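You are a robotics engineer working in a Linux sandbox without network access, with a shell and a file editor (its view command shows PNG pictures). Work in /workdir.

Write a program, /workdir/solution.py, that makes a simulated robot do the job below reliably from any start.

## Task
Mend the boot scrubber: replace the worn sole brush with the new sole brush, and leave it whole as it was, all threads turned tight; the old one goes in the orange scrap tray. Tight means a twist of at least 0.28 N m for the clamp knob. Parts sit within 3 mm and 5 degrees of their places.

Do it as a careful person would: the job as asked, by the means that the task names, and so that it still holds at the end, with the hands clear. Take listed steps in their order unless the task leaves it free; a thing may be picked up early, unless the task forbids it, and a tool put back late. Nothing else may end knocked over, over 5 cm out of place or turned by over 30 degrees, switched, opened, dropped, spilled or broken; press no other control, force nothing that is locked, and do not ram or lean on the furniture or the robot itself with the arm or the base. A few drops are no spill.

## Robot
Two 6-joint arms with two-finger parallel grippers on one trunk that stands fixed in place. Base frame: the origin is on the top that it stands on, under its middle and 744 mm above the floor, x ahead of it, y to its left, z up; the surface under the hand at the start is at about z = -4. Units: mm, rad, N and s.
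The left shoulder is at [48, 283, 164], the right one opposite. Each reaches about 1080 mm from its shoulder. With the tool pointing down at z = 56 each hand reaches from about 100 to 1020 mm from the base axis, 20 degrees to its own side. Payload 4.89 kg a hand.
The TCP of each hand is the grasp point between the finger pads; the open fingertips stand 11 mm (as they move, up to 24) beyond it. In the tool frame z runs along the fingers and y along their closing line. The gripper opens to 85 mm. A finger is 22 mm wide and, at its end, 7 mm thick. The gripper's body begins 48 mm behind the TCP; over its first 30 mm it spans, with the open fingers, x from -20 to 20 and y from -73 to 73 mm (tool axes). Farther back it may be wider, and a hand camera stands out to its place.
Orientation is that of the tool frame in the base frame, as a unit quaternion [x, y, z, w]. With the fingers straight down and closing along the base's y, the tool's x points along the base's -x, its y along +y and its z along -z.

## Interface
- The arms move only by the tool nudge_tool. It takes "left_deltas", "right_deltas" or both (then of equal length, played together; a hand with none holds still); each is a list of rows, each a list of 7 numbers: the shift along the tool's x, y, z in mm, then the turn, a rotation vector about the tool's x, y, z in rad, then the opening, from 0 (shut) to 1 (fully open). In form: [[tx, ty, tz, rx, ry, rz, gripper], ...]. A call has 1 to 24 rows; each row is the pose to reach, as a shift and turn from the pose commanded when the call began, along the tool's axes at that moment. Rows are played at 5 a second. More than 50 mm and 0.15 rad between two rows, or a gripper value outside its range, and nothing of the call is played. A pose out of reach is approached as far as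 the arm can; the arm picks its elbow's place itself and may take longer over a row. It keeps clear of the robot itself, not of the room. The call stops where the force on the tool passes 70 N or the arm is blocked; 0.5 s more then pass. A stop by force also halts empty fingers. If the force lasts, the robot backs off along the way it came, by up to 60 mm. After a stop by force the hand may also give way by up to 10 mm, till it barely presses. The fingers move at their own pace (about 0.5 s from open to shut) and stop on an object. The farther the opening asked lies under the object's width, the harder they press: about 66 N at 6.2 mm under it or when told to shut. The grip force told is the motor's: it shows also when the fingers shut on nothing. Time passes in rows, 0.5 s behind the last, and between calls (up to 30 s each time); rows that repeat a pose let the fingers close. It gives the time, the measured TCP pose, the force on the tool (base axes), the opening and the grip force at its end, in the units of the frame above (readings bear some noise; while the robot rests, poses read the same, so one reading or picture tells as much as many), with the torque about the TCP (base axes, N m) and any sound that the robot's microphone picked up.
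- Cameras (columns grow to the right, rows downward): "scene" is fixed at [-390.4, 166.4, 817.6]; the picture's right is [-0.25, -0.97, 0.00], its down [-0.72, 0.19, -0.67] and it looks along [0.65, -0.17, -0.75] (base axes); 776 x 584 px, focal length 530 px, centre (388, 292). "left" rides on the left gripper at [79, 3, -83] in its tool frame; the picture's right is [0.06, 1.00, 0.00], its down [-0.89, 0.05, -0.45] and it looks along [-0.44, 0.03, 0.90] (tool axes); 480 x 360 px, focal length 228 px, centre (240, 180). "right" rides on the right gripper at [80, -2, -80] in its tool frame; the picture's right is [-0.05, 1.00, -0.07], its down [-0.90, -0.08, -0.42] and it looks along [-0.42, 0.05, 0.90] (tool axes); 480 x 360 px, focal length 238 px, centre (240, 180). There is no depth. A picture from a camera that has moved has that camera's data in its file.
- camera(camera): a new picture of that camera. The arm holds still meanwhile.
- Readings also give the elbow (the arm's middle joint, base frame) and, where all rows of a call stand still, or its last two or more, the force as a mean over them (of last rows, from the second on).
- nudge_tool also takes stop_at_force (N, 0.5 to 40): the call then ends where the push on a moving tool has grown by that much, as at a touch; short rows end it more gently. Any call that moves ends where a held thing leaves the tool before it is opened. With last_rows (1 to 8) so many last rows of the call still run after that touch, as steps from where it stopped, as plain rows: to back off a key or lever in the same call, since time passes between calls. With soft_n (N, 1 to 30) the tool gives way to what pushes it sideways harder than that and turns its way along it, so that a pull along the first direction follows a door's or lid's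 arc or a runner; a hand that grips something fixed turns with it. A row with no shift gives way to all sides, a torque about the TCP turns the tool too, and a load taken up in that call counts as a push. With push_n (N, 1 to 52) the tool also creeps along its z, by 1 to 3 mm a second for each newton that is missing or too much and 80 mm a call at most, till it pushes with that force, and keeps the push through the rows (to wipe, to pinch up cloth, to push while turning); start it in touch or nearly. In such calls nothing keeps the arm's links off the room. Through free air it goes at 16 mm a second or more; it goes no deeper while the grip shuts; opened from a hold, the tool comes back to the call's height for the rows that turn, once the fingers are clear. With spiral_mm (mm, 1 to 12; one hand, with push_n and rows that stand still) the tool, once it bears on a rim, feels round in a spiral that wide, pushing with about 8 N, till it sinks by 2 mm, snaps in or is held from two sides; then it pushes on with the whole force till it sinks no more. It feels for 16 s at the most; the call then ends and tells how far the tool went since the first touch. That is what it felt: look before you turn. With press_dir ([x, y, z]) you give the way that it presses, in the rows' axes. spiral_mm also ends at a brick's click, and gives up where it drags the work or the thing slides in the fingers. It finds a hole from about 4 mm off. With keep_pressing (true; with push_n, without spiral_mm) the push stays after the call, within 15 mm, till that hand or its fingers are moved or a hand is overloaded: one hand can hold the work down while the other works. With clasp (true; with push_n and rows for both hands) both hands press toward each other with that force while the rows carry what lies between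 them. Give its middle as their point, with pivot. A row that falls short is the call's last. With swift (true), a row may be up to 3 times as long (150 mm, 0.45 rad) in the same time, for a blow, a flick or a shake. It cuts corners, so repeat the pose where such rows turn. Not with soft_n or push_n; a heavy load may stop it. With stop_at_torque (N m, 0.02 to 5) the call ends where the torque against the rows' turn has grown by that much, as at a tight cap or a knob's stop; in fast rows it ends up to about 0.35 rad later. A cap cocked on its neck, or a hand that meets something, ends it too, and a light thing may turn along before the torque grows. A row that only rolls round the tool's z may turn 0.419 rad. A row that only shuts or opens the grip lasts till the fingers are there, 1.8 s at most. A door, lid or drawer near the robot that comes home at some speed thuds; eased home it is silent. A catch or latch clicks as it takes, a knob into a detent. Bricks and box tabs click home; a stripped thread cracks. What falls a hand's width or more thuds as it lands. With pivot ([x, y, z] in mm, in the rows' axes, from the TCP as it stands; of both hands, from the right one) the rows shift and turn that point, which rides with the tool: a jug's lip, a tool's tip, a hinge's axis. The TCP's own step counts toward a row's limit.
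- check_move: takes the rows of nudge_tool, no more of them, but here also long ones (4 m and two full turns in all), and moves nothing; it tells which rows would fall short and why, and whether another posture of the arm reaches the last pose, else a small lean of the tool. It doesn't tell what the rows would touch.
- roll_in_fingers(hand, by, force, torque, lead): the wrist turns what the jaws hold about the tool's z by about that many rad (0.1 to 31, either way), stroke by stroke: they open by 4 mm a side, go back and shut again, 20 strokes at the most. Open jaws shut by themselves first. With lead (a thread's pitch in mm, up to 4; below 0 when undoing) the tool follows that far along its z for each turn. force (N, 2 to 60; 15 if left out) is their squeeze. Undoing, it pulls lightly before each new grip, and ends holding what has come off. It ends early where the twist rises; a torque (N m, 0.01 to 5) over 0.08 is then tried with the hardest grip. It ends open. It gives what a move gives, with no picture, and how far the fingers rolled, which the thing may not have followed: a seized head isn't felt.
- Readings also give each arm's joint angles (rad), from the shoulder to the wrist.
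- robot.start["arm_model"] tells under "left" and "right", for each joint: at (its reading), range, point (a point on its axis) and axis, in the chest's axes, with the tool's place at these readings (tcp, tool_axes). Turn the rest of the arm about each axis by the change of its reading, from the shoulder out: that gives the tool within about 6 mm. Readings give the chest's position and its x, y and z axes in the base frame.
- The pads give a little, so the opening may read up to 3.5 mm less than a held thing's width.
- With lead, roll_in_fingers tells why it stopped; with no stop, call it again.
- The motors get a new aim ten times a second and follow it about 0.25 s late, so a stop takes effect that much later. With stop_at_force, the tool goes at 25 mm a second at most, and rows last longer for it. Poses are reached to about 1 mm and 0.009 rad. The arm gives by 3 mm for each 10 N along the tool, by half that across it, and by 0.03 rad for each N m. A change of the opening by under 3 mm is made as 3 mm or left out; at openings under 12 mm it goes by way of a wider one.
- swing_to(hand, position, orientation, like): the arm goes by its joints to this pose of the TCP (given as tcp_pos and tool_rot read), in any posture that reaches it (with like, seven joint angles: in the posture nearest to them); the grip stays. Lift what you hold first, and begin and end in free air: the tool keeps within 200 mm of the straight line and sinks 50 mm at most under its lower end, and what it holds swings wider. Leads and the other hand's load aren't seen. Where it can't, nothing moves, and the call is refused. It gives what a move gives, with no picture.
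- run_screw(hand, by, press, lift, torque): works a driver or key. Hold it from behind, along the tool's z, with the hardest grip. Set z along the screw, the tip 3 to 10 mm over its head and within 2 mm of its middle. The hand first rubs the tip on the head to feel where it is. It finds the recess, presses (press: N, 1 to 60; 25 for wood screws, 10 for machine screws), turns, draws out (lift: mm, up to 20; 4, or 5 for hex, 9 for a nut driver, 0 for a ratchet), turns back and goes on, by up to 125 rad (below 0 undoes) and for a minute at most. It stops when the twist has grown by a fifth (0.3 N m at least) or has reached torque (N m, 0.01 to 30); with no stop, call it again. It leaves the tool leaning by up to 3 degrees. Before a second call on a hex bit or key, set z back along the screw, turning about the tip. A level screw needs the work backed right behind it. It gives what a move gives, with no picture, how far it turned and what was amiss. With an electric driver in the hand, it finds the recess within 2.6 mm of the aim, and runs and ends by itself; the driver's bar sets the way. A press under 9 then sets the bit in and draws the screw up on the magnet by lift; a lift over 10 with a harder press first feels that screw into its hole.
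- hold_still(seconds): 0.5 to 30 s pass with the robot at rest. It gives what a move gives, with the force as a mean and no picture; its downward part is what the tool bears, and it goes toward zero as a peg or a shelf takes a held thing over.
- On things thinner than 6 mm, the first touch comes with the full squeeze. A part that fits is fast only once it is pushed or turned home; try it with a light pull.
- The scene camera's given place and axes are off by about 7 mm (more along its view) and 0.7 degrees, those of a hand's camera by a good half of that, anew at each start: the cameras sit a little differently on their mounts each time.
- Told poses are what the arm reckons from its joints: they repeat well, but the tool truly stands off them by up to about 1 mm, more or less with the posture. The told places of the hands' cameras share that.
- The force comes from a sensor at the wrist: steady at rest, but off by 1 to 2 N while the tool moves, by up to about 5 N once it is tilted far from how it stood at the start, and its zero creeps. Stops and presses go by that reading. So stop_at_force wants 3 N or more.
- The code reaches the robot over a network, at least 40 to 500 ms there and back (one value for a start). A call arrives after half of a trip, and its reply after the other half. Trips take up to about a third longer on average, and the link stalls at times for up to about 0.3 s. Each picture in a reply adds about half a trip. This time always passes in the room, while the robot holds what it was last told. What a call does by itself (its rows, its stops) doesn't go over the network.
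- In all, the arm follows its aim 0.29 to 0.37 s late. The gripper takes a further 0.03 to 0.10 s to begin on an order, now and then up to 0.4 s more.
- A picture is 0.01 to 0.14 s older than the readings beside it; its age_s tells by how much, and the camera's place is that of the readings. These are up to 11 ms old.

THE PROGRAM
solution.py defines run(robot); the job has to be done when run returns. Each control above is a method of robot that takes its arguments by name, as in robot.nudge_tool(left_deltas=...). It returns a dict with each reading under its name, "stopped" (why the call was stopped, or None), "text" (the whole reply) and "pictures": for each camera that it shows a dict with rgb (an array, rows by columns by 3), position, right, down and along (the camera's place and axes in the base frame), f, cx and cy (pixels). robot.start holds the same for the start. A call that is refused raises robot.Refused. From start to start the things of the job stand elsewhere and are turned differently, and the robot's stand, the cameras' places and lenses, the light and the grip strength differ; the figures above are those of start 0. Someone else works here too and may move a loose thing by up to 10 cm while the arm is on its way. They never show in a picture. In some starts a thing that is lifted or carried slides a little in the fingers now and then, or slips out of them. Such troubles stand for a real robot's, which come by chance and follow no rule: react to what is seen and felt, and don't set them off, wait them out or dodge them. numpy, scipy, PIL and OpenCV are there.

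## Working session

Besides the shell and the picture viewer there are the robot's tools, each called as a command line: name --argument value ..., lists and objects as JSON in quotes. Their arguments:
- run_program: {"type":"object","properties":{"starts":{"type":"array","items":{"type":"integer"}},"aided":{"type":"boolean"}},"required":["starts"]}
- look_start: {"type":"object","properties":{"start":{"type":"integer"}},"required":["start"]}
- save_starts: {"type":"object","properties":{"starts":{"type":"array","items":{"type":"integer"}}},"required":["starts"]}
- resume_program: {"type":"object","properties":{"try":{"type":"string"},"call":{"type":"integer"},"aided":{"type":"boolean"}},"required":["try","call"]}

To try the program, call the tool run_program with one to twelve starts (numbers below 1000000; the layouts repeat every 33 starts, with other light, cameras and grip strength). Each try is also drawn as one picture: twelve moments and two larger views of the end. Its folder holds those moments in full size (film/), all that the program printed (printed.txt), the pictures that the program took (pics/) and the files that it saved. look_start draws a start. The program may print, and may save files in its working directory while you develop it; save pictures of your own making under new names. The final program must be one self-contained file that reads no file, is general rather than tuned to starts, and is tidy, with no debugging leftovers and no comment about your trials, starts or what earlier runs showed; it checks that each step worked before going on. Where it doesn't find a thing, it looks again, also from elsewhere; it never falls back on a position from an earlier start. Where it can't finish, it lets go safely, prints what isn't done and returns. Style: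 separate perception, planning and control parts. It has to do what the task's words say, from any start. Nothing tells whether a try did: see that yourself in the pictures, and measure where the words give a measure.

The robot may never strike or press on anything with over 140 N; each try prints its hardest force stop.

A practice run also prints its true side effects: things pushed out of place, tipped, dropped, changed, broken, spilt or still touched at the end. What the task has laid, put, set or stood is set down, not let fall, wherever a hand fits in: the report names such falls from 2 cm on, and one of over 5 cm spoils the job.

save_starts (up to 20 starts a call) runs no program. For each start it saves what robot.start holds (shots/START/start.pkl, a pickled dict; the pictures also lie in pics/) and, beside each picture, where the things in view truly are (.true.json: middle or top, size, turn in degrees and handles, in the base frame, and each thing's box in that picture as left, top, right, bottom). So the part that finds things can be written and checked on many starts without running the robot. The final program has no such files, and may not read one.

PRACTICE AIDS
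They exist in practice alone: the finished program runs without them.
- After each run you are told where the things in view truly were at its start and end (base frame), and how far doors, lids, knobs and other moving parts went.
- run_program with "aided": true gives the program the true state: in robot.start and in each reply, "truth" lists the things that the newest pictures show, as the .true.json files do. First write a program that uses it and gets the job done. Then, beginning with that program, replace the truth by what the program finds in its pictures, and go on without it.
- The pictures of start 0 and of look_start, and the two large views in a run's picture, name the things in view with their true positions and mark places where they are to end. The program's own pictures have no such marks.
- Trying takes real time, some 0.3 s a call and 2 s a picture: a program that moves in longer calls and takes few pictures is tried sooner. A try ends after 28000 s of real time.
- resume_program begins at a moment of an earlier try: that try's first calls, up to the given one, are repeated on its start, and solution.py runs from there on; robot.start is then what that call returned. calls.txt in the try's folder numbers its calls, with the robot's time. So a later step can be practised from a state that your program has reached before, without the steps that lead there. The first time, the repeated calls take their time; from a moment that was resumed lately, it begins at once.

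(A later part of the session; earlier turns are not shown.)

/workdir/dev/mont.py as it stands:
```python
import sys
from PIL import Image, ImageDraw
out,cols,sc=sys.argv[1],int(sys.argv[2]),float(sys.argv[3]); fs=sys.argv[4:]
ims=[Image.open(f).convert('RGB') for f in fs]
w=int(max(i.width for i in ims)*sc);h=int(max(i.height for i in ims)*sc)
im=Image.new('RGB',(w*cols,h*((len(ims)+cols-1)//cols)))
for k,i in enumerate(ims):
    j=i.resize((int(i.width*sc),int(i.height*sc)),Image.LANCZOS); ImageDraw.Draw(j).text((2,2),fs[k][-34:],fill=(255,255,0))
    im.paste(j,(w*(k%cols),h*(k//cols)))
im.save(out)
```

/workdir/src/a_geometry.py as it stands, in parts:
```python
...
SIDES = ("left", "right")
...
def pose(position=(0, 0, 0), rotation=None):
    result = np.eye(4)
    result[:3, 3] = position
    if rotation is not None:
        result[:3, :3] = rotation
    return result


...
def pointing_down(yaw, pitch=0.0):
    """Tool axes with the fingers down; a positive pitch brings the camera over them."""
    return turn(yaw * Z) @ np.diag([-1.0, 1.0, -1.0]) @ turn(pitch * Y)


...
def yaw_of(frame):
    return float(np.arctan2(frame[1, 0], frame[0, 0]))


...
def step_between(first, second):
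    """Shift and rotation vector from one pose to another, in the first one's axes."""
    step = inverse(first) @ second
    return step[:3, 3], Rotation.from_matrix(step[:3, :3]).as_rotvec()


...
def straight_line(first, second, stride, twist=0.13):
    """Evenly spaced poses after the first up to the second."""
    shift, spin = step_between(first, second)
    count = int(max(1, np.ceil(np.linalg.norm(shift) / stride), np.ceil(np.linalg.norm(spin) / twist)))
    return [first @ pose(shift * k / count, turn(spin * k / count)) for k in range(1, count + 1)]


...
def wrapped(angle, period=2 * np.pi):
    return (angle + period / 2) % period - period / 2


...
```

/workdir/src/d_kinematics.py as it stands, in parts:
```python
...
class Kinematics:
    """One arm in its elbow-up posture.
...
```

View /workdir/view/a.png

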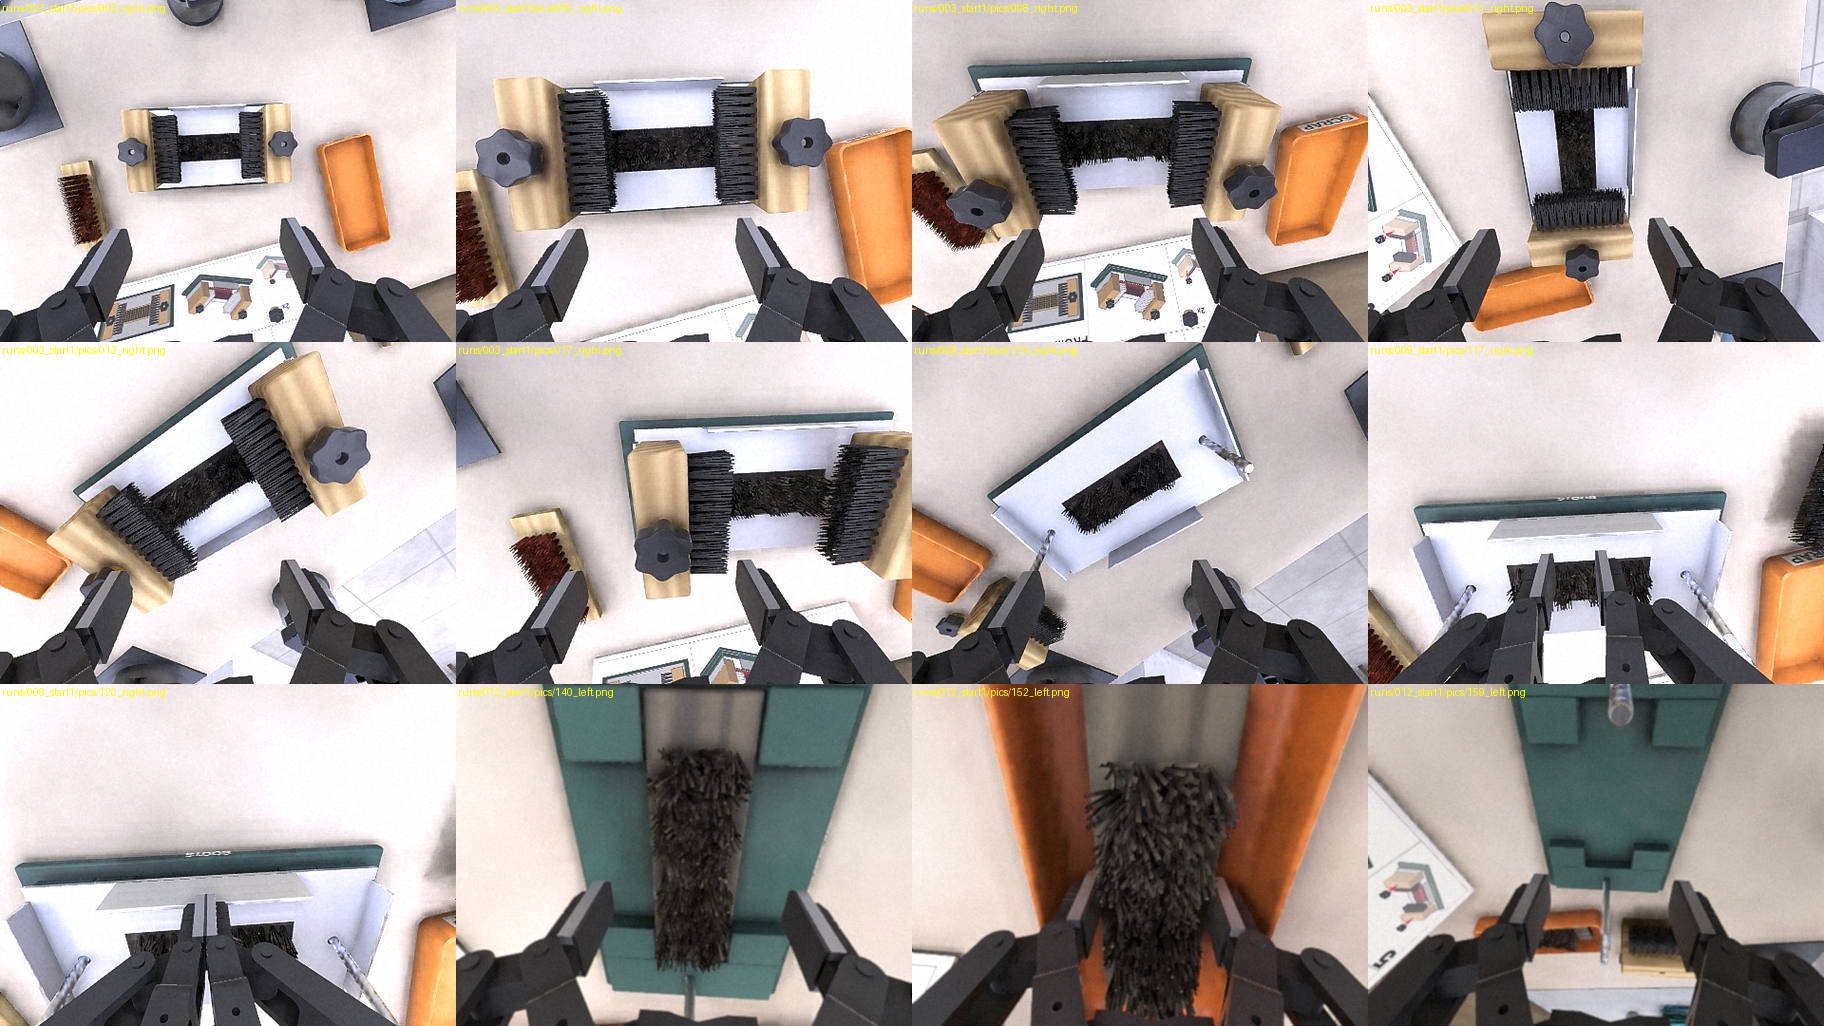

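```bash
cd /workdir && cat > dev/t_start.py <<'E'
import pickle, numpy as np, json
exec(open('src/a_geometry.py').read()); exec(open('src/d_kinematics.py').read())
for i in range(33):
    s=pickle.load(open(f'shots/{i}/start.pkl','rb'))
    o=[]
    for k in SIDES:
        T=pose(s[k+'_tcp_pos'],Rotation.from_quat(s[k+'_tool_rot']).as_matrix())
        K=Kinematics(s['arm_model'][k],np.array(s['chest position']))
        o.append(f"{np.round(T[:3,3])} yaw {wrapped(yaw_of(T)-np.pi):.2f} z {T[2,2]:.2f} base {np.round(K.base)}")
    th={}
    for c in ('scene','left','right'):
        for t in json.load(open(f'shots/{i}/pics/000_{c}.true.json'))['things']: th[t['name']]=t
    L=th['scrubber leaflet']
    if i%3==0: print(i,*o)
    print('   ',i,'leaf',L['centre'][:2],L['size'],L['yaw'],'base',th['scrubber base']['centre'][:2],th['scrubber base']['yaw'],th['scrubber base']['size'][0],'new',*( [th['new sole brush'][k] for k in('centre','yaw','tilt')] if 'new sole brush' in th else []))
E
python3 dev/t_start.py
```

```text
0 [400. 255. 366.] yaw 0.00 z -1.00 base [ 60. 420. 164.] [ 450. -150.  415.] yaw 0.00 z -1.00 base [  60. -420.  164.]
    0 leaf [476.0, 67.0] [402.0, 184.0, 254.0] -58.0 base [255.0, 18.0] -58.0 308.0 new [147.0, -257.0, 17.0] 77.0 0
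    1 leaf [617.0, -165.0] [440.0, 202.0, 278.0] -94.0 base [283.0, -62.0] -105.0 305.0 new [320.0, -336.0, 17.0] -8.0 0
    2 leaf [528.0, -5.0] [446.0, 204.0, 282.0] -73.0 base [252.0, -19.0] -79.0 272.0 new [362.0, -215.0, 17.0] -161.0 0
3 [469.  75. 388.] yaw 0.00 z -1.00 base [ 60. 420. 164.] [ 457. -326.  344.] yaw 0.00 z -1.00 base [  60. -420.  164.]
    3 leaf [422.0, -252.0] [406.0, 186.0, 257.0] -118.0 base [155.0, -44.0] -101.0 307.0 new [12.0, -265.0, 12.0] -22.0 0
    4 leaf [536.0, 128.0] [398.0, 182.0, 251.0] -78.0 base [162.0, -3.0] -81.0 282.0 new [212.0, -304.0, 19.0] 45.0 0
    5 leaf [610.0, -199.0] [391.0, 179.0, 247.0] -89.0 base [277.0, -145.0] -90.0 292.0 new [231.0, -397.0, 14.0] -105.0 0
6 [560. -31. 315.] yaw 0.00 z -1.00 base [ 60. 420. 164.] [ 426. -526.  394.] yaw 0.00 z -1.00 base [  60. -420.  164.]
    6 leaf [586.0, -139.0] [398.0, 182.0, 251.0] -93.0 base [259.0, -138.0] -120.0 293.0 new [256.0, -428.0, 18.0] 120.0 0
    7 leaf [470.0, -59.0] [426.0, 195.0, 269.0] -83.0 base [259.0, -19.0] -83.0 270.0 new [297.0, -345.0, 16.0] 65.0 0
    8 leaf [573.0, -147.0] [433.0, 198.0, 273.0] -91.0 base [306.0, -44.0] -86.0 307.0 new [197.0, -297.0, 13.0] -179.0 0
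9 [526. 195. 369.] yaw -0.00 z -1.00 base [ 60. 420. 164.] [ 502. -249.  396.] yaw 0.00 z -1.00 base [  60. -420.  164.]
    9 leaf [579.0, -148.0] [401.0, 184.0, 254.0] -86.0 base [355.0, -57.0] -92.0 290.0 new [249.0, -397.0, 17.0] 32.0 0
    10 leaf [548.0, -151.0] [414.0, 190.0, 262.0] -100.0 base [309.0, -153.0] -96.0 275.0 new [241.0, -419.0, 10.0] 121.0 0
    11 leaf [564.0, -150.0] [437.0, 200.0, 276.0] -78.0 base [279.0, -67.0] -81.0 314.0 new [356.0, -309.0, 19.0] -163.0 0
12 [561. -10. 330.] yaw 0.00 z -1.00 base [ 60. 420. 164.] [ 505. -561.  304.] yaw 0.00 z -1.00 base [  60. -420.  164.]
    12 leaf [491.0, -136.0] [437.0, 200.0, 276.0] -88.0 base [219.0, -107.0] -76.0 282.0 new [311.0, -384.0, 17.0] -92.0 0
    13 leaf [510.0, -239.0] [394.0, 181.0, 249.0] -100.0 base [287.0, -127.0] -108.0 283.0 new [240.0, -433.0, 18.0] -39.0 0
    14 leaf [585.0, -181.0] [424.0, 194.0, 268.0] -96.0 base [258.0, -169.0] -96.0 307.0 new [427.0, -459.0, 16.0] -11.0 0
15 [499. 324. 370.] yaw -0.00 z -1.00 base [ 60. 420. 164.] [ 532. -177.  384.] yaw -0.00 z -1.00 base [  60. -420.  164.]
    15 leaf [580.0, 61.0] [401.0, 184.0, 253.0] -76.0 base [256.0, 12.0] -83.0 288.0 new [432.0, -268.0, 18.0] -140.0 0
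    16 leaf [590.0, -191.0] [444.0, 204.0, 280.0] -86.0 base [211.0, -106.0] -86.0 276.0 new [392.0, -338.0, 11.0] -68.0 0
    17 leaf [615.0, -87.0] [450.0, 206.0, 284.0] -80.0 base [345.0, -9.0] -96.0 276.0 new [259.0, -311.0, 15.0] 172.0 0
18 [625. 231. 326.] yaw 0.00 z -1.00 base [ 60. 420. 164.] [ 476. -296.  326.] yaw 0.00 z -1.00 base [  60. -420.  164.]
    18 leaf [563.0, -79.0] [404.0, 185.0, 255.0] -85.0 base [306.0, -43.0] -85.0 274.0 new [274.0, -269.0, 12.0] -33.0 0
    19 leaf [540.0, 78.0] [439.0, 201.0, 277.0] -82.0 base [186.0, 25.0] -84.0 291.0 new [377.0, 3.0, 12.0] -78.0 0
    20 leaf [583.0, -168.0] [446.0, 205.0, 282.0] -99.0 base [292.0, -64.0] -123.0 297.0 new [287.0, -312.0, 21.0] 15.0 0
21 [529. 185. 341.] yaw 0.00 z -1.00 base [ 60. 420. 164.] [ 520. -211.  399.] yaw 0.00 z -1.00 base [  60. -420.  164.]
    21 leaf [604.0, -28.0] [392.0, 180.0, 248.0] -87.0 base [367.0, -21.0] -85.0 292.0 new [357.0, -326.0, 10.0] 164.0 0
    22 leaf [465.0, 13.0] [422.0, 193.0, 266.0] -95.0 base [229.0, -109.0] -91.0 275.0 new [244.0, -347.0, 18.0] 173.0 0
    23 leaf [491.0, -112.0] [396.0, 181.0, 250.0] -81.0 base [213.0, -28.0] -63.0 268.0 new [258.0, -285.0, 16.0] 20.0 0
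24 [523. 203. 314.] yaw 0.00 z -1.00 base [ 60. 420. 164.] [ 513. -227.  364.] yaw 0.00 z -1.00 base [  60. -420.  164.]
    24 leaf [592.0, -47.0] [398.0, 183.0, 252.0] -96.0 base [222.0, -14.0] -95.0 277.0 new [408.0, -16.0, 12.0] -101.0 0
    25 leaf [453.0, -19.0] [389.0, 178.0, 246.0] -56.0 base [210.0, -1.0] -54.0 271.0 new [276.0, -326.0, 18.0] 165.0 0
    26 leaf [560.0, -132.0] [450.0, 206.0, 284.0] -104.0 base [310.0, -64.0] -132.0 291.0 new [232.0, -326.0, 19.0] -164.0 0
27 [552. 104. 310.] yaw 0.00 z -1.00 base [ 60. 420. 164.] [ 538. -274.  354.] yaw 0.00 z -1.00 base [  60. -420.  164.]
    27 leaf [621.0, 18.0] [445.0, 204.0, 281.0] -82.0 base [227.0, -49.0] -85.0 279.0 new [446.0, -280.0, 17.0] -133.0 0
    28 leaf [596.0, 30.0] [390.0, 179.0, 246.0] -98.0 base [250.0, -76.0] -91.0 281.0 new [422.0, -356.0, 17.0] 3.0 0
    29 leaf [583.0, -35.0] [419.0, 192.0, 264.0] -74.0 base [168.0, -7.0] -87.0 313.0 new [333.0, -149.0, 18.0] 106.0 0
30 [528. 189. 331.] yaw 0.00 z -1.00 base [ 60. 420. 164.] [ 580. -258.  337.] yaw 0.00 z -1.00 base [  60. -420.  164.]
    30 leaf [577.0, -11.0] [418.0, 192.0, 264.0] -77.0 base [251.0, -14.0] -79.0 293.0 new [405.0, -286.0, 10.0] -52.0 0
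    31 leaf [522.0, -59.0] [403.0, 185.0, 255.0] -94.0 base [285.0, 20.0] -88.0 294.0 new [223.0, -311.0, 16.0] 84.0 0
    32 leaf [554.0, -164.0] [436.0, 200.0, 276.0] -99.0 base [269.0, -69.0] -81.0 282.0 new [247.0, -307.0, 18.0] 6.0 0
```

```bash
cd /workdir && cat > dev/e6.py <<'E'
def tool(r,k): return pose(r[k+'_tcp_pos'],Rotation.from_quat(r[k+'_tool_rot']).as_matrix())
def both(robot,r,goals):
    now={k:tool(r,k) for k in SIDES}
    steps={k:step_between(now[k],goals[k]) for k in SIDES}
    n=max(len(straight_line(now[k],goals[k],45)) for k in SIDES)
    rows={k+'_deltas':[[*map(float,steps[k][0]*i/n),*map(float,steps[k][1]*i/n),1.0] for i in range(1,n+1)] for k in SIDES}
    r=robot.nudge_tool(**rows)
    if r['stopped'] or 'out of reach' in r['text']: print(r['text'][-400:])
    return r
def run(robot):
    r=robot.start
    r=both(robot,r,{k:pose([*r[k+'_tcp_pos'][:2],400],tool(r,k)[:3,:3]) for k in SIDES})
    for (x,y,z,yaw,pitch) in [(330,170,390,0,0),(280,260,400,0.7,0.2),(250,230,410,0,0.45)]:
        r=both(robot,r,{k:pose((x,y*s,z),pointing_down(yaw*s,pitch)) for k,s in zip(SIDES,(1,-1))})
        for k in SIDES: robot.camera(camera=k)
E
cat src/a_geometry.py dev/e6.py > solution.py
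```

```text
(no output)
```

run_program --starts '[0,2,3,4,5,6,12,19,20,24,25,29]' --aided true

```text
start 0: the program ran to its end; ended at 10 s after 10 calls; force stops 0; side effects: none; picture: runs/017_start0/film.png
truly, at the start (base frame, mm): scrubber base middle [255.0, 18.0, 63.0], turned -58.0 degrees; new sole brush middle [147.0, -257.0, 17.0], turned 77.0 degrees; scraper frame middle [255.0, 18.0, 42.0], turned -58.0 degrees; side brush middle [207.0, 97.0, 70.0], turned -58.0 degrees; side brush middle [304.0, -61.0, 70.0], turned 122.0 degrees; clamp knob middle [197.0, 113.0, 127.0], turned -128.0 degrees; clamp knob middle [314.0, -77.0, 125.0], turned -58.0 degrees; worn sole brush middle [255.0, 18.0, 30.0], turned -58.0 degrees; orange scrap tray top [3.0, 194.0, 0.0], turned -61.0 degrees; scrubber leaflet middle [476.0, 67.0, 123.0], turned -58.0 degrees
truly, at the end (base frame, mm): scrubber base middle [255.0, 18.0, 63.0], turned -58.0 degrees; new sole brush middle [147.0, -257.0, 17.0], turned 77.0 degrees; scraper frame middle [255.0, 18.0, 42.0], turned -58.0 degrees; side brush middle [207.0, 97.0, 70.0], turned -58.0 degrees; side brush middle [304.0, -61.0, 70.0], turned 122.0 degrees; clamp knob middle [197.0, 113.0, 127.0], turned -128.0 degrees; clamp knob middle [314.0, -77.0, 125.0], turned -58.0 degrees; worn sole brush middle [255.0, 18.0, 30.0], turned -58.0 degrees; orange scrap tray top [3.0, 194.0, 0.0], turned -61.0 degrees; scrubber leaflet middle [476.0, 67.0, 123.0], turned -58.0 degrees

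start 2: the program ran to its end; ended at 8 s after 10 calls; force stops 0; side effects: none; picture: runs/017_start2/film.png
truly, at the start (base frame, mm): scrubber base middle [252.0, -19.0, 58.0], turned -79.0 degrees; new sole brush middle [362.0, -215.0, 17.0], turned -161.0 degrees; scraper frame middle [252.0, -19.0, 39.0], turned -79.0 degrees; side brush middle [237.0, 61.0, 64.0], turned -79.0 degrees; side brush middle [268.0, -99.0, 64.0], turned 101.0 degrees; clamp knob middle [233.0, 78.0, 113.0], turned -79.0 degrees; clamp knob middle [271.0, -116.0, 113.0], turned -79.0 degrees; worn sole brush middle [252.0, -19.0, 29.0], turned -79.0 degrees; scrubber leaflet middle [528.0, -5.0, 139.0], turned -73.0 degrees
truly, at the end (base frame, mm): scrubber base middle [252.0, -19.0, 58.0], turned -79.0 degrees; new sole brush middle [362.0, -215.0, 17.0], turned -161.0 degrees; scraper frame middle [252.0, -19.0, 39.0], turned -79.0 degrees; side brush middle [237.0, 61.0, 64.0], turned -79.0 degrees; side brush middle [268.0, -99.0, 64.0], turned 101.0 degrees; clamp knob middle [233.0, 78.0, 113.0], turned -79.0 degrees; clamp knob middle [271.0, -116.0, 113.0], turned -79.0 degrees; worn sole brush middle [252.0, -19.0, 29.0], turned -79.0 degrees; orange scrap tray top [272.0, 246.0, 3.0], turned -72.0 degrees; scrap tray middle [272.0, 246.0, 17.0], turned -72.0 degrees

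start 3: the program ran to its end; ended at 9 s after 10 calls; force stops 0; side effects: none; picture: runs/017_start3/film.png
truly, at the start (base frame, mm): scrubber base middle [155.0, -44.0, 58.0], turned -101.0 degrees; new sole brush middle [12.0, -265.0, 12.0], turned -22.0 degrees; scraper frame middle [155.0, -44.0, 37.0], turned -101.0 degrees; side brush middle [172.0, 46.0, 64.0], turned -101.0 degrees; side brush middle [137.0, -135.0, 64.0], turned 79.0 degrees; clamp knob middle [176.0, 64.0, 121.0], turned -48.0 degrees; clamp knob middle [134.0, -153.0, 122.0], turned -94.0 degrees; worn sole brush middle [155.0, -44.0, 25.0], turned -101.0 degrees; orange scrap tray top [300.0, 190.0, -5.0], turned -113.0 degrees; scrubber leaflet middle [422.0, -252.0, 119.0], turned -118.0 degrees; scrap tray middle [300.0, 190.0, 8.0], turned -113.0 degrees
truly, at the end (base frame, mm): scrubber base middle [155.0, -44.0, 58.0], turned -101.0 degrees; new sole brush middle [12.0, -265.0, 12.0], turned -22.0 degrees; scraper frame middle [155.0, -44.0, 37.0], turned -101.0 degrees; side brush middle [172.0, 46.0, 64.0], turned -101.0 degrees; side brush middle [137.0, -135.0, 64.0], turned 79.0 degrees; clamp knob middle [176.0, 64.0, 121.0], turned -48.0 degrees; clamp knob middle [134.0, -153.0, 122.0], turned -94.0 degrees; worn sole brush middle [155.0, -44.0, 25.0], turned -101.0 degrees; orange scrap tray top [300.0, 190.0, -5.0], turned -113.0 degrees; scrubber leaflet middle [422.0, -252.0, 119.0], turned -118.0 degrees; scrap tray middle [300.0, 190.0, 8.0], turned -113.0 degrees

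start 4: the program ran to its end; ended at 10 s after 10 calls; force stops 0; side effects: none; picture: runs/017_start4/film.png
truly, at the start (base frame, mm): scrubber base middle [162.0, -3.0, 61.0], turned -81.0 degrees; new sole brush middle [212.0, -304.0, 19.0], turned 45.0 degrees; scraper frame middle [162.0, -3.0, 42.0], turned -81.0 degrees; side brush middle [149.0, 81.0, 67.0], turned -81.0 degrees; side brush middle [175.0, -86.0, 67.0], turned 99.0 degrees; clamp knob middle [146.0, 98.0, 117.0], turned -81.0 degrees; clamp knob middle [177.0, -104.0, 117.0], turned -81.0 degrees; worn sole brush middle [162.0, -3.0, 30.0], turned -81.0 degrees; scrubber leaflet middle [536.0, 128.0, 125.0], turned -78.0 degrees
truly, at the end (base frame, mm): scrubber base middle [162.0, -3.0, 61.0], turned -81.0 degrees; new sole brush middle [212.0, -304.0, 19.0], turned 45.0 degrees; scraper frame middle [162.0, -3.0, 42.0], turned -81.0 degrees; side brush middle [149.0, 81.0, 67.0], turned -81.0 degrees; side brush middle [175.0, -86.0, 67.0], turned 99.0 degrees; clamp knob middle [146.0, 98.0, 117.0], turned -81.0 degrees; clamp knob middle [177.0, -104.0, 117.0], turned -81.0 degrees; worn sole brush middle [162.0, -3.0, 30.0], turned -81.0 degrees; orange scrap tray top [245.0, 280.0, 3.0], turned -51.0 degrees; scrap tray middle [245.0, 280.0, 16.0], turned -51.0 degrees; scrubber leaflet middle [536.0, 128.0, 125.0], turned -78.0 degrees

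start 5: the program ran to its end; ended at 9 s after 10 calls; force stops 0; side effects: none; picture: runs/017_start5/film.png
truly, at the start (base frame, mm): scrubber base middle [277.0, -145.0, 58.0], turned -90.0 degrees; new sole brush middle [231.0, -397.0, 14.0], turned -105.0 degrees; scraper frame middle [277.0, -145.0, 38.0], turned -90.0 degrees; side brush middle [277.0, -58.0, 64.0], turned -90.0 degrees; side brush middle [277.0, -233.0, 64.0], turned 90.0 degrees; clamp knob middle [277.0, -39.0, 116.0], turned 28.0 degrees; clamp knob middle [276.0, -251.0, 117.0], turned -116.0 degrees; worn sole brush middle [277.0, -145.0, 26.0], turned -90.0 degrees; orange scrap tray top [269.0, 191.0, -2.0], turned -97.0 degrees; scrubber leaflet middle [610.0, -199.0, 117.0], turned -89.0 degrees
truly, at the end (base frame, mm): scrubber base middle [277.0, -145.0, 58.0], turned -90.0 degrees; new sole brush middle [231.0, -397.0, 14.0], turned -105.0 degrees; scraper frame middle [277.0, -145.0, 38.0], turned -90.0 degrees; side brush middle [277.0, -58.0, 64.0], turned -90.0 degrees; side brush middle [277.0, -233.0, 64.0], turned 90.0 degrees; clamp knob middle [277.0, -39.0, 116.0], turned 28.0 degrees; clamp knob middle [276.0, -251.0, 117.0], turned -116.0 degrees; worn sole brush middle [277.0, -145.0, 26.0], turned -90.0 degrees; orange scrap tray top [269.0, 191.0, -2.0], turned -97.0 degrees; scrap tray middle [269.0, 191.0, 11.0], turned -97.0 degrees

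start 6: the program ran to its end; ended at 14 s after 10 calls; force stops 0; side effects: none; picture: runs/017_start6/film.png
truly, at the start (base frame, mm): scrubber base middle [259.0, -138.0, 63.0], turned -120.0 degrees; new sole brush middle [256.0, -428.0, 18.0], turned 120.0 degrees; scraper frame middle [259.0, -138.0, 42.0], turned -120.0 degrees; side brush middle [303.0, -62.0, 68.0], turned -120.0 degrees; side brush middle [216.0, -215.0, 68.0], turned 60.0 degrees; clamp knob middle [312.0, -46.0, 123.0], turned 25.0 degrees; clamp knob middle [207.0, -230.0, 121.0], turned -120.0 degrees; worn sole brush middle [259.0, -138.0, 30.0], turned -120.0 degrees; orange scrap tray top [274.0, 140.0, 2.0], turned -87.0 degrees; scrubber leaflet middle [586.0, -139.0, 124.0], turned -93.0 degrees
truly, at the end (base frame, mm): scrubber base middle [259.0, -138.0, 63.0], turned -120.0 degrees; new sole brush middle [256.0, -428.0, 18.0], turned 120.0 degrees; scraper frame middle [259.0, -138.0, 42.0], turned -120.0 degrees; side brush middle [303.0, -62.0, 68.0], turned -120.0 degrees; side brush middle [216.0, -215.0, 68.0], turned 60.0 degrees; clamp knob middle [312.0, -46.0, 123.0], turned 25.0 degrees; clamp knob middle [207.0, -230.0, 121.0], turned -120.0 degrees; worn sole brush middle [259.0, -138.0, 30.0], turned -120.0 degrees; orange scrap tray top [274.0, 140.0, 2.0], turned -87.0 degrees; scrap tray middle [274.0, 140.0, 16.0], turned -87.0 degrees

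start 12: the program ran to its end; ended at 10 s after 10 calls; force stops 0; side effects: none; picture: runs/017_start12/film.png
truly, at the start (base frame, mm): scrubber base middle [219.0, -107.0, 59.0], turned -76.0 degrees; new sole brush middle [311.0, -384.0, 17.0], turned -92.0 degrees; scraper frame middle [219.0, -107.0, 39.0], turned -76.0 degrees; side brush middle [198.0, -25.0, 65.0], turned -76.0 degrees; side brush middle [240.0, -189.0, 65.0], turned 104.0 degrees; clamp knob middle [193.0, -8.0, 115.0], turned -76.0 degrees; clamp knob middle [244.0, -206.0, 116.0], turned 24.0 degrees; worn sole brush middle [219.0, -107.0, 28.0], turned -76.0 degrees; scrubber leaflet middle [491.0, -136.0, 135.0], turned -88.0 degrees; pump cover middle [514.0, -863.0, 10.0], turned -55.0 degrees; cascade cup middle [568.0, -862.0, 10.0], turned -76.0 degrees; fountain pump middle [396.0, -845.0, 8.0], turned -93.0 degrees
truly, at the end (base frame, mm): scrubber base middle [219.0, -107.0, 59.0], turned -76.0 degrees; new sole brush middle [311.0, -384.0, 17.0], turned -92.0 degrees; scraper frame middle [219.0, -107.0, 39.0], turned -76.0 degrees; side brush middle [198.0, -25.0, 65.0], turned -76.0 degrees; side brush middle [240.0, -189.0, 65.0], turned 104.0 degrees; clamp knob middle [193.0, -8.0, 115.0], turned -76.0 degrees; clamp knob middle [244.0, -206.0, 116.0], turned 24.0 degrees; worn sole brush middle [219.0, -107.0, 28.0], turned -76.0 degrees; orange scrap tray top [74.0, 170.0, 1.0], turned -81.0 degrees; scrubber leaflet middle [491.0, -136.0, 135.0], turned -88.0 degrees; scrap tray middle [74.0, 170.0, 14.0], turned -81.0 degrees

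start 19: the program ran to its end; ended at 13 s after 10 calls; force stops 0; side effects: none; picture: runs/017_start19/film.png
truly, at the start (base frame, mm): scrubber base middle [186.0, 25.0, 56.0], turned -84.0 degrees; new sole brush middle [377.0, 3.0, 12.0], turned -78.0 degrees; scraper frame middle [186.0, 25.0, 36.0], turned -84.0 degrees; side brush middle [177.0, 112.0, 62.0], turned -84.0 degrees; side brush middle [195.0, -61.0, 62.0], turned 96.0 degrees; clamp knob middle [175.0, 130.0, 114.0], turned -84.0 degrees; clamp knob middle [197.0, -79.0, 114.0], turned -84.0 degrees; worn sole brush middle [186.0, 25.0, 24.0], turned -84.0 degrees; orange scrap tray top [257.0, 286.0, -3.0], turned -77.0 degrees; scrubber leaflet middle [540.0, 78.0, 131.0], turned -82.0 degrees
truly, at the end (base frame, mm): scrubber base middle [186.0, 25.0, 56.0], turned -84.0 degrees; new sole brush middle [377.0, 3.0, 12.0], turned -78.0 degrees; scraper frame middle [186.0, 25.0, 36.0], turned -84.0 degrees; side brush middle [177.0, 112.0, 62.0], turned -84.0 degrees; side brush middle [195.0, -61.0, 62.0], turned 96.0 degrees; clamp knob middle [175.0, 130.0, 114.0], turned -84.0 degrees; clamp knob middle [197.0, -79.0, 114.0], turned -84.0 degrees; worn sole brush middle [186.0, 25.0, 24.0], turned -84.0 degrees; orange scrap tray top [257.0, 286.0, -3.0], turned -77.0 degrees; scrap tray middle [257.0, 286.0, 11.0], turned -77.0 degrees

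start 20: the program ran to its end; ended at 8 s after 10 calls; force stops 0; side effects: none; picture: runs/017_start20/film.png
truly, at the start (base frame, mm): scrubber base middle [292.0, -64.0, 65.0], turned -123.0 degrees; new sole brush middle [287.0, -312.0, 21.0], turned 15.0 degrees; scraper frame middle [292.0, -64.0, 45.0], turned -123.0 degrees; side brush middle [340.0, 11.0, 71.0], turned -123.0 degrees; side brush middle [244.0, -139.0, 71.0], turned 57.0 degrees; clamp knob middle [350.0, 27.0, 126.0], turned -30.0 degrees; clamp knob middle [234.0, -154.0, 124.0], turned -123.0 degrees; worn sole brush middle [292.0, -64.0, 33.0], turned -123.0 degrees; orange scrap tray top [375.0, 187.0, 4.0], turned -102.0 degrees; scrubber leaflet middle [583.0, -168.0, 141.0], turned -99.0 degrees; scrap tray middle [375.0, 187.0, 19.0], turned -102.0 degrees
truly, at the end (base frame, mm): scrubber base middle [292.0, -64.0, 65.0], turned -123.0 degrees; new sole brush middle [287.0, -312.0, 21.0], turned 15.0 degrees; scraper frame middle [292.0, -64.0, 45.0], turned -123.0 degrees; side brush middle [340.0, 11.0, 71.0], turned -123.0 degrees; side brush middle [244.0, -139.0, 71.0], turned 57.0 degrees; clamp knob middle [350.0, 27.0, 126.0], turned -30.0 degrees; clamp knob middle [234.0, -154.0, 124.0], turned -123.0 degrees; worn sole brush middle [292.0, -64.0, 33.0], turned -123.0 degrees; orange scrap tray top [375.0, 187.0, 4.0], turned -102.0 degrees; scrap tray middle [375.0, 187.0, 19.0], turned -102.0 degrees

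start 24: the program ran to its end; ended at 8 s after 10 calls; force stops 0; side effects: none; picture: runs/017_start24/film.png
truly, at the start (base frame, mm): scrubber base middle [222.0, -14.0, 54.0], turned -95.0 degrees; new sole brush middle [408.0, -16.0, 12.0], turned -101.0 degrees; scraper frame middle [222.0, -14.0, 35.0], turned -95.0 degrees; side brush middle [229.0, 69.0, 60.0], turned -95.0 degrees; side brush middle [216.0, -97.0, 60.0], turned 85.0 degrees; clamp knob middle [230.0, 86.0, 111.0], turned 162.0 degrees; clamp knob middle [214.0, -114.0, 110.0], turned 101.0 degrees; worn sole brush middle [222.0, -14.0, 24.0], turned -95.0 degrees; orange scrap tray top [326.0, 245.0, -3.0], turned -82.0 degrees; scrubber leaflet middle [592.0, -47.0, 119.0], turned -96.0 degrees; scrap tray middle [326.0, 245.0, 11.0], turned -82.0 degrees
truly, at the end (base frame, mm): scrubber base middle [222.0, -14.0, 54.0], turned -95.0 degrees; new sole brush middle [408.0, -16.0, 12.0], turned -101.0 degrees; scraper frame middle [222.0, -14.0, 35.0], turned -95.0 degrees; side brush middle [229.0, 69.0, 60.0], turned -95.0 degrees; side brush middle [216.0, -97.0, 60.0], turned 85.0 degrees; clamp knob middle [230.0, 86.0, 111.0], turned 162.0 degrees; clamp knob middle [214.0, -114.0, 110.0], turned 101.0 degrees; worn sole brush middle [222.0, -14.0, 24.0], turned -95.0 degrees; orange scrap tray top [326.0, 245.0, -3.0], turned -82.0 degrees; scrap tray middle [326.0, 245.0, 11.0], turned -82.0 degrees

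start 25: the program ran to its end; ended at 9 s after 10 calls; force stops 0; side effects: none; picture: runs/017_start25/film.png
truly, at the start (base frame, mm): scrubber base middle [210.0, -1.0, 59.0], turned -54.0 degrees; new sole brush middle [276.0, -326.0, 18.0], turned 165.0 degrees; scraper frame middle [210.0, -1.0, 40.0], turned -54.0 degrees; side brush middle [161.0, 65.0, 64.0], turned -54.0 degrees; side brush middle [258.0, -66.0, 64.0], turned 126.0 degrees; clamp knob middle [151.0, 79.0, 113.0], turned -54.0 degrees; clamp knob middle [268.0, -80.0, 113.0], turned -54.0 degrees; worn sole brush middle [210.0, -1.0, 29.0], turned -54.0 degrees; orange scrap tray top [48.0, 191.0, 3.0], turned -60.0 degrees; scrubber leaflet middle [453.0, -19.0, 122.0], turned -56.0 degrees; scrap tray middle [48.0, 191.0, 16.0], turned -60.0 degrees
truly, at the end (base frame, mm): scrubber base middle [210.0, -1.0, 59.0], turned -54.0 degrees; new sole brush middle [276.0, -326.0, 18.0], turned 165.0 degrees; scraper frame middle [210.0, -1.0, 40.0], turned -54.0 degrees; side brush middle [161.0, 65.0, 64.0], turned -54.0 degrees; side brush middle [258.0, -66.0, 64.0], turned 126.0 degrees; clamp knob middle [151.0, 79.0, 113.0], turned -54.0 degrees; clamp knob middle [268.0, -80.0, 113.0], turned -54.0 degrees; worn sole brush middle [210.0, -1.0, 29.0], turned -54.0 degrees; orange scrap tray top [48.0, 191.0, 3.0], turned -60.0 degrees; scrubber leaflet middle [453.0, -19.0, 122.0], turned -56.0 degrees

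start 29: the program ran to its end; ended at 9 s after 10 calls; force stops 0; side effects: none; picture: runs/017_start29/film.png
truly, at the start (base frame, mm): scrubber base middle [168.0, -7.0, 65.0], turned -87.0 degrees; new sole brush middle [333.0, -149.0, 18.0], turned 106.0 degrees; scraper frame middle [168.0, -7.0, 43.0], turned -87.0 degrees; side brush middle [163.0, 87.0, 71.0], turned -87.0 degrees; side brush middle [174.0, -101.0, 71.0], turned 93.0 degrees; clamp knob middle [162.0, 106.0, 127.0], turned -87.0 degrees; clamp knob middle [175.0, -120.0, 127.0], turned -87.0 degrees; worn sole brush middle [168.0, -7.0, 31.0], turned -87.0 degrees; orange scrap tray top [385.0, 249.0, 0.0], turned -60.0 degrees; scrubber leaflet middle [583.0, -35.0, 128.0], turned -74.0 degrees; scrap tray middle [385.0, 249.0, 14.0], turned -60.0 degrees
truly, at the end (base frame, mm): scrubber base middle [168.0, -7.0, 65.0], turned -87.0 degrees; new sole brush middle [333.0, -149.0, 18.0], turned 106.0 degrees; scraper frame middle [168.0, -7.0, 43.0], turned -87.0 degrees; side brush middle [163.0, 87.0, 71.0], turned -87.0 degrees; side brush middle [174.0, -101.0, 71.0], turned 93.0 degrees; clamp knob middle [162.0, 106.0, 127.0], turned -87.0 degrees; clamp knob middle [175.0, -120.0, 127.0], turned -87.0 degrees; worn sole brush middle [168.0, -7.0, 31.0], turned -87.0 degrees; orange scrap tray top [385.0, 249.0, 0.0], turned -60.0 degrees; scrap tray middle [385.0, 249.0, 14.0], turned -60.0 degrees
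```

```bash
cd /workdir; ls runs | tail -13
```

```text
016_start1
017_start0
017_start12
017_start19
017_start2
017_start20
017_start24
017_start25
017_start29
017_start3
017_start4
017_start5
017_start6
```

```bash
cd /workdir; ls runs/017_start0/pics; python3 dev/mont.py view/a.png 6 0.66 $(for s in 0 3 4 19 25; do ls runs/017_start$s/pics/*.png | grep -v 000_; done)
```

```text
000_left.json
000_left.png
000_right.json
000_right.png
000_scene.json
000_scene.png
003_left.json
003_left.png
004_right.json
004_right.png
007_left.json
007_left.png
008_right.json
008_right.png
010_left.json
010_left.png
011_right.json
011_right.png
```

View /workdir/view/a.png

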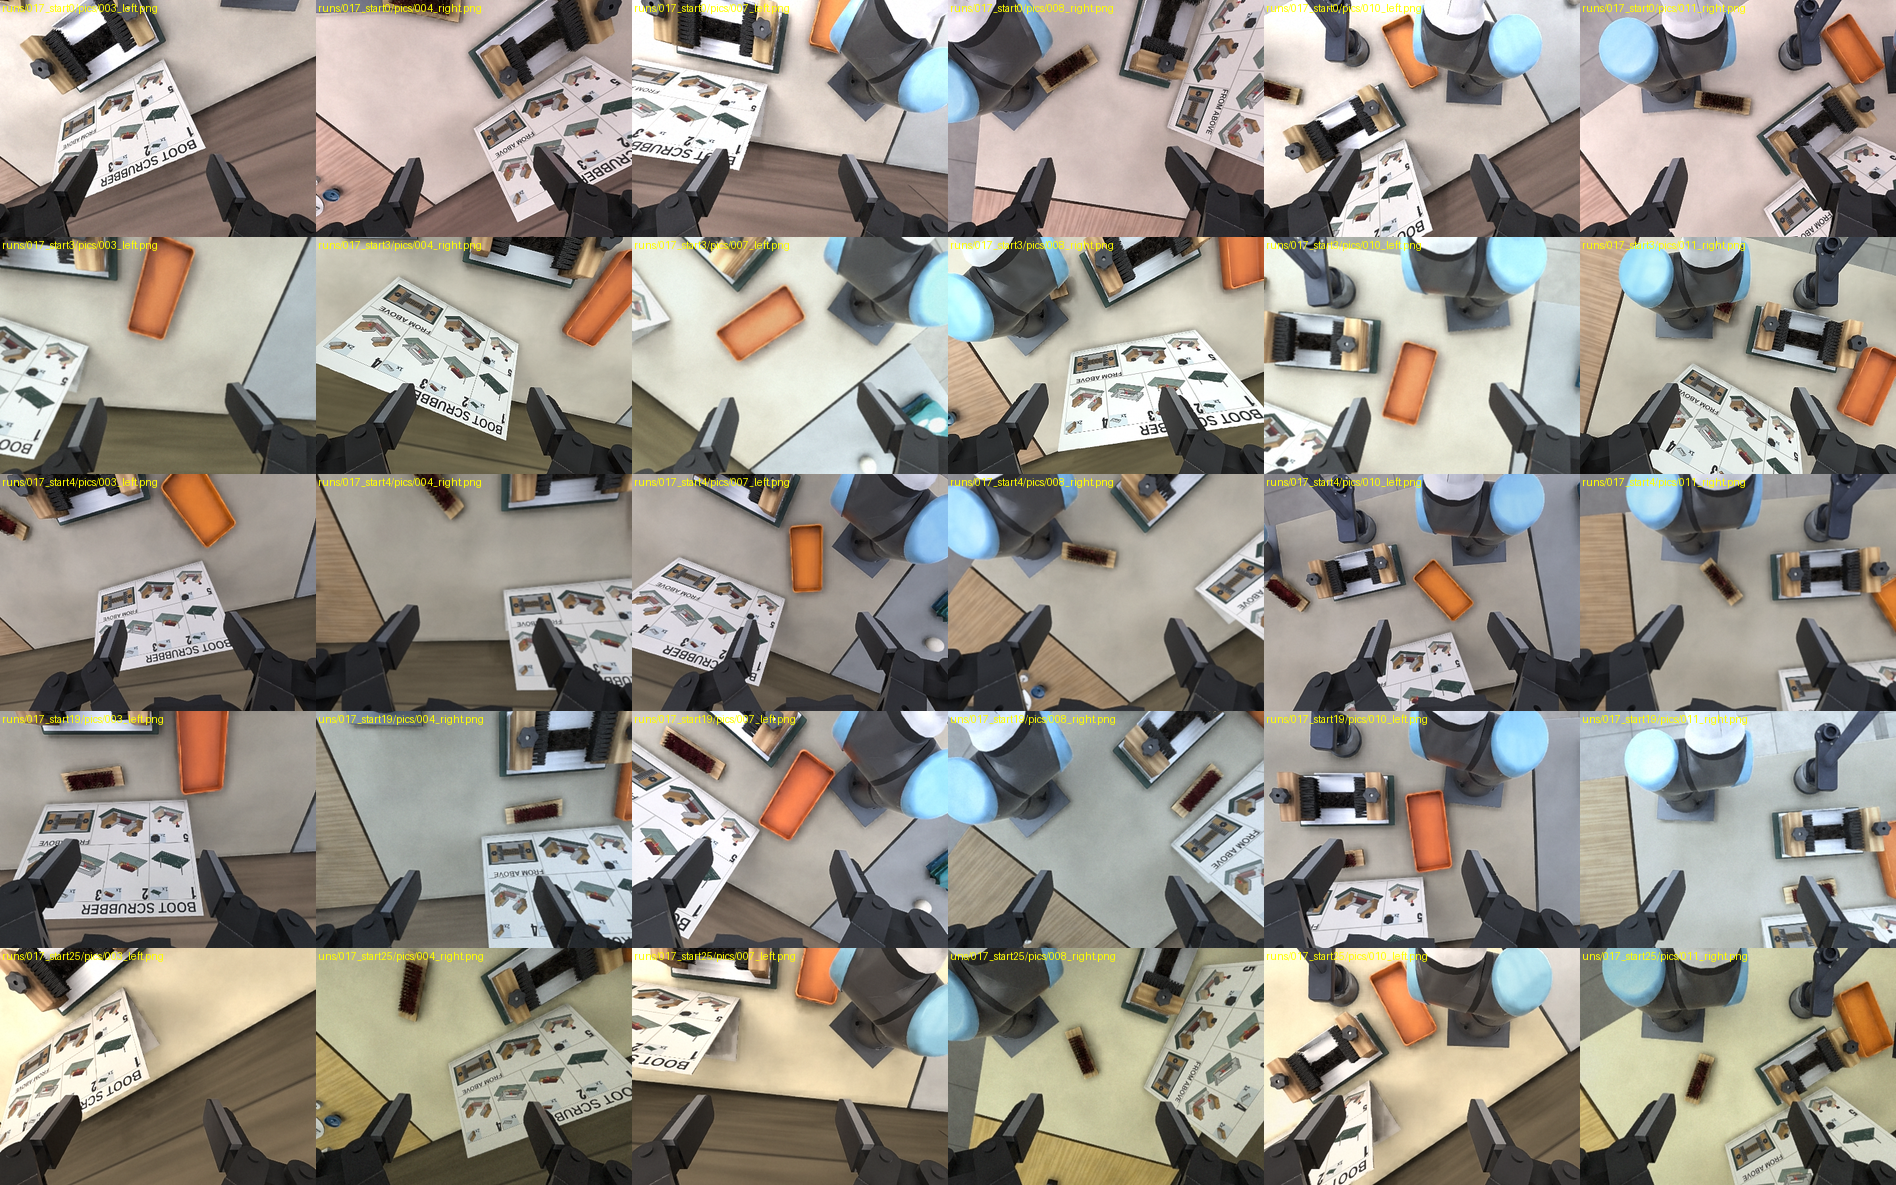

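```bash
cd /workdir
python3 - <<'E'
from PIL import Image
import glob
a=Image.open('runs/003_start1/pics/006_right.png').crop((0,200,480,360)).resize((1440,480),Image.LANCZOS)
im=Image.new('RGB',(1440,480+720))
im.paste(a,(0,0))
fs=sorted(glob.glob('runs/007_start1/pics/*t.png'))[2:]+sorted(glob.glob('runs/004_start1/pics/*t.png'))[2:]
print(fs)
for k,f in enumerate([fs[i] for i in (0,2,4,-5,-3,-1)]):
    im.paste(Image.open(f),(480*(k%3),480+360*(k//3)))
im.save('view/a.png')
E
```

```text
['runs/007_start1/pics/061_right.png', 'runs/007_start1/pics/063_right.png', 'runs/007_start1/pics/067_right.png', 'runs/007_start1/pics/069_right.png', 'runs/007_start1/pics/075_left.png', 'runs/007_start1/pics/078_left.png', 'runs/004_start1/pics/006_right.png', 'runs/004_start1/pics/010_right.png', 'runs/004_start1/pics/013_right.png', 'runs/004_start1/pics/016_right.png', 'runs/004_start1/pics/019_right.png', 'runs/004_start1/pics/022_right.png', 'runs/004_start1/pics/025_right.png', 'runs/004_start1/pics/027_right.png']
```

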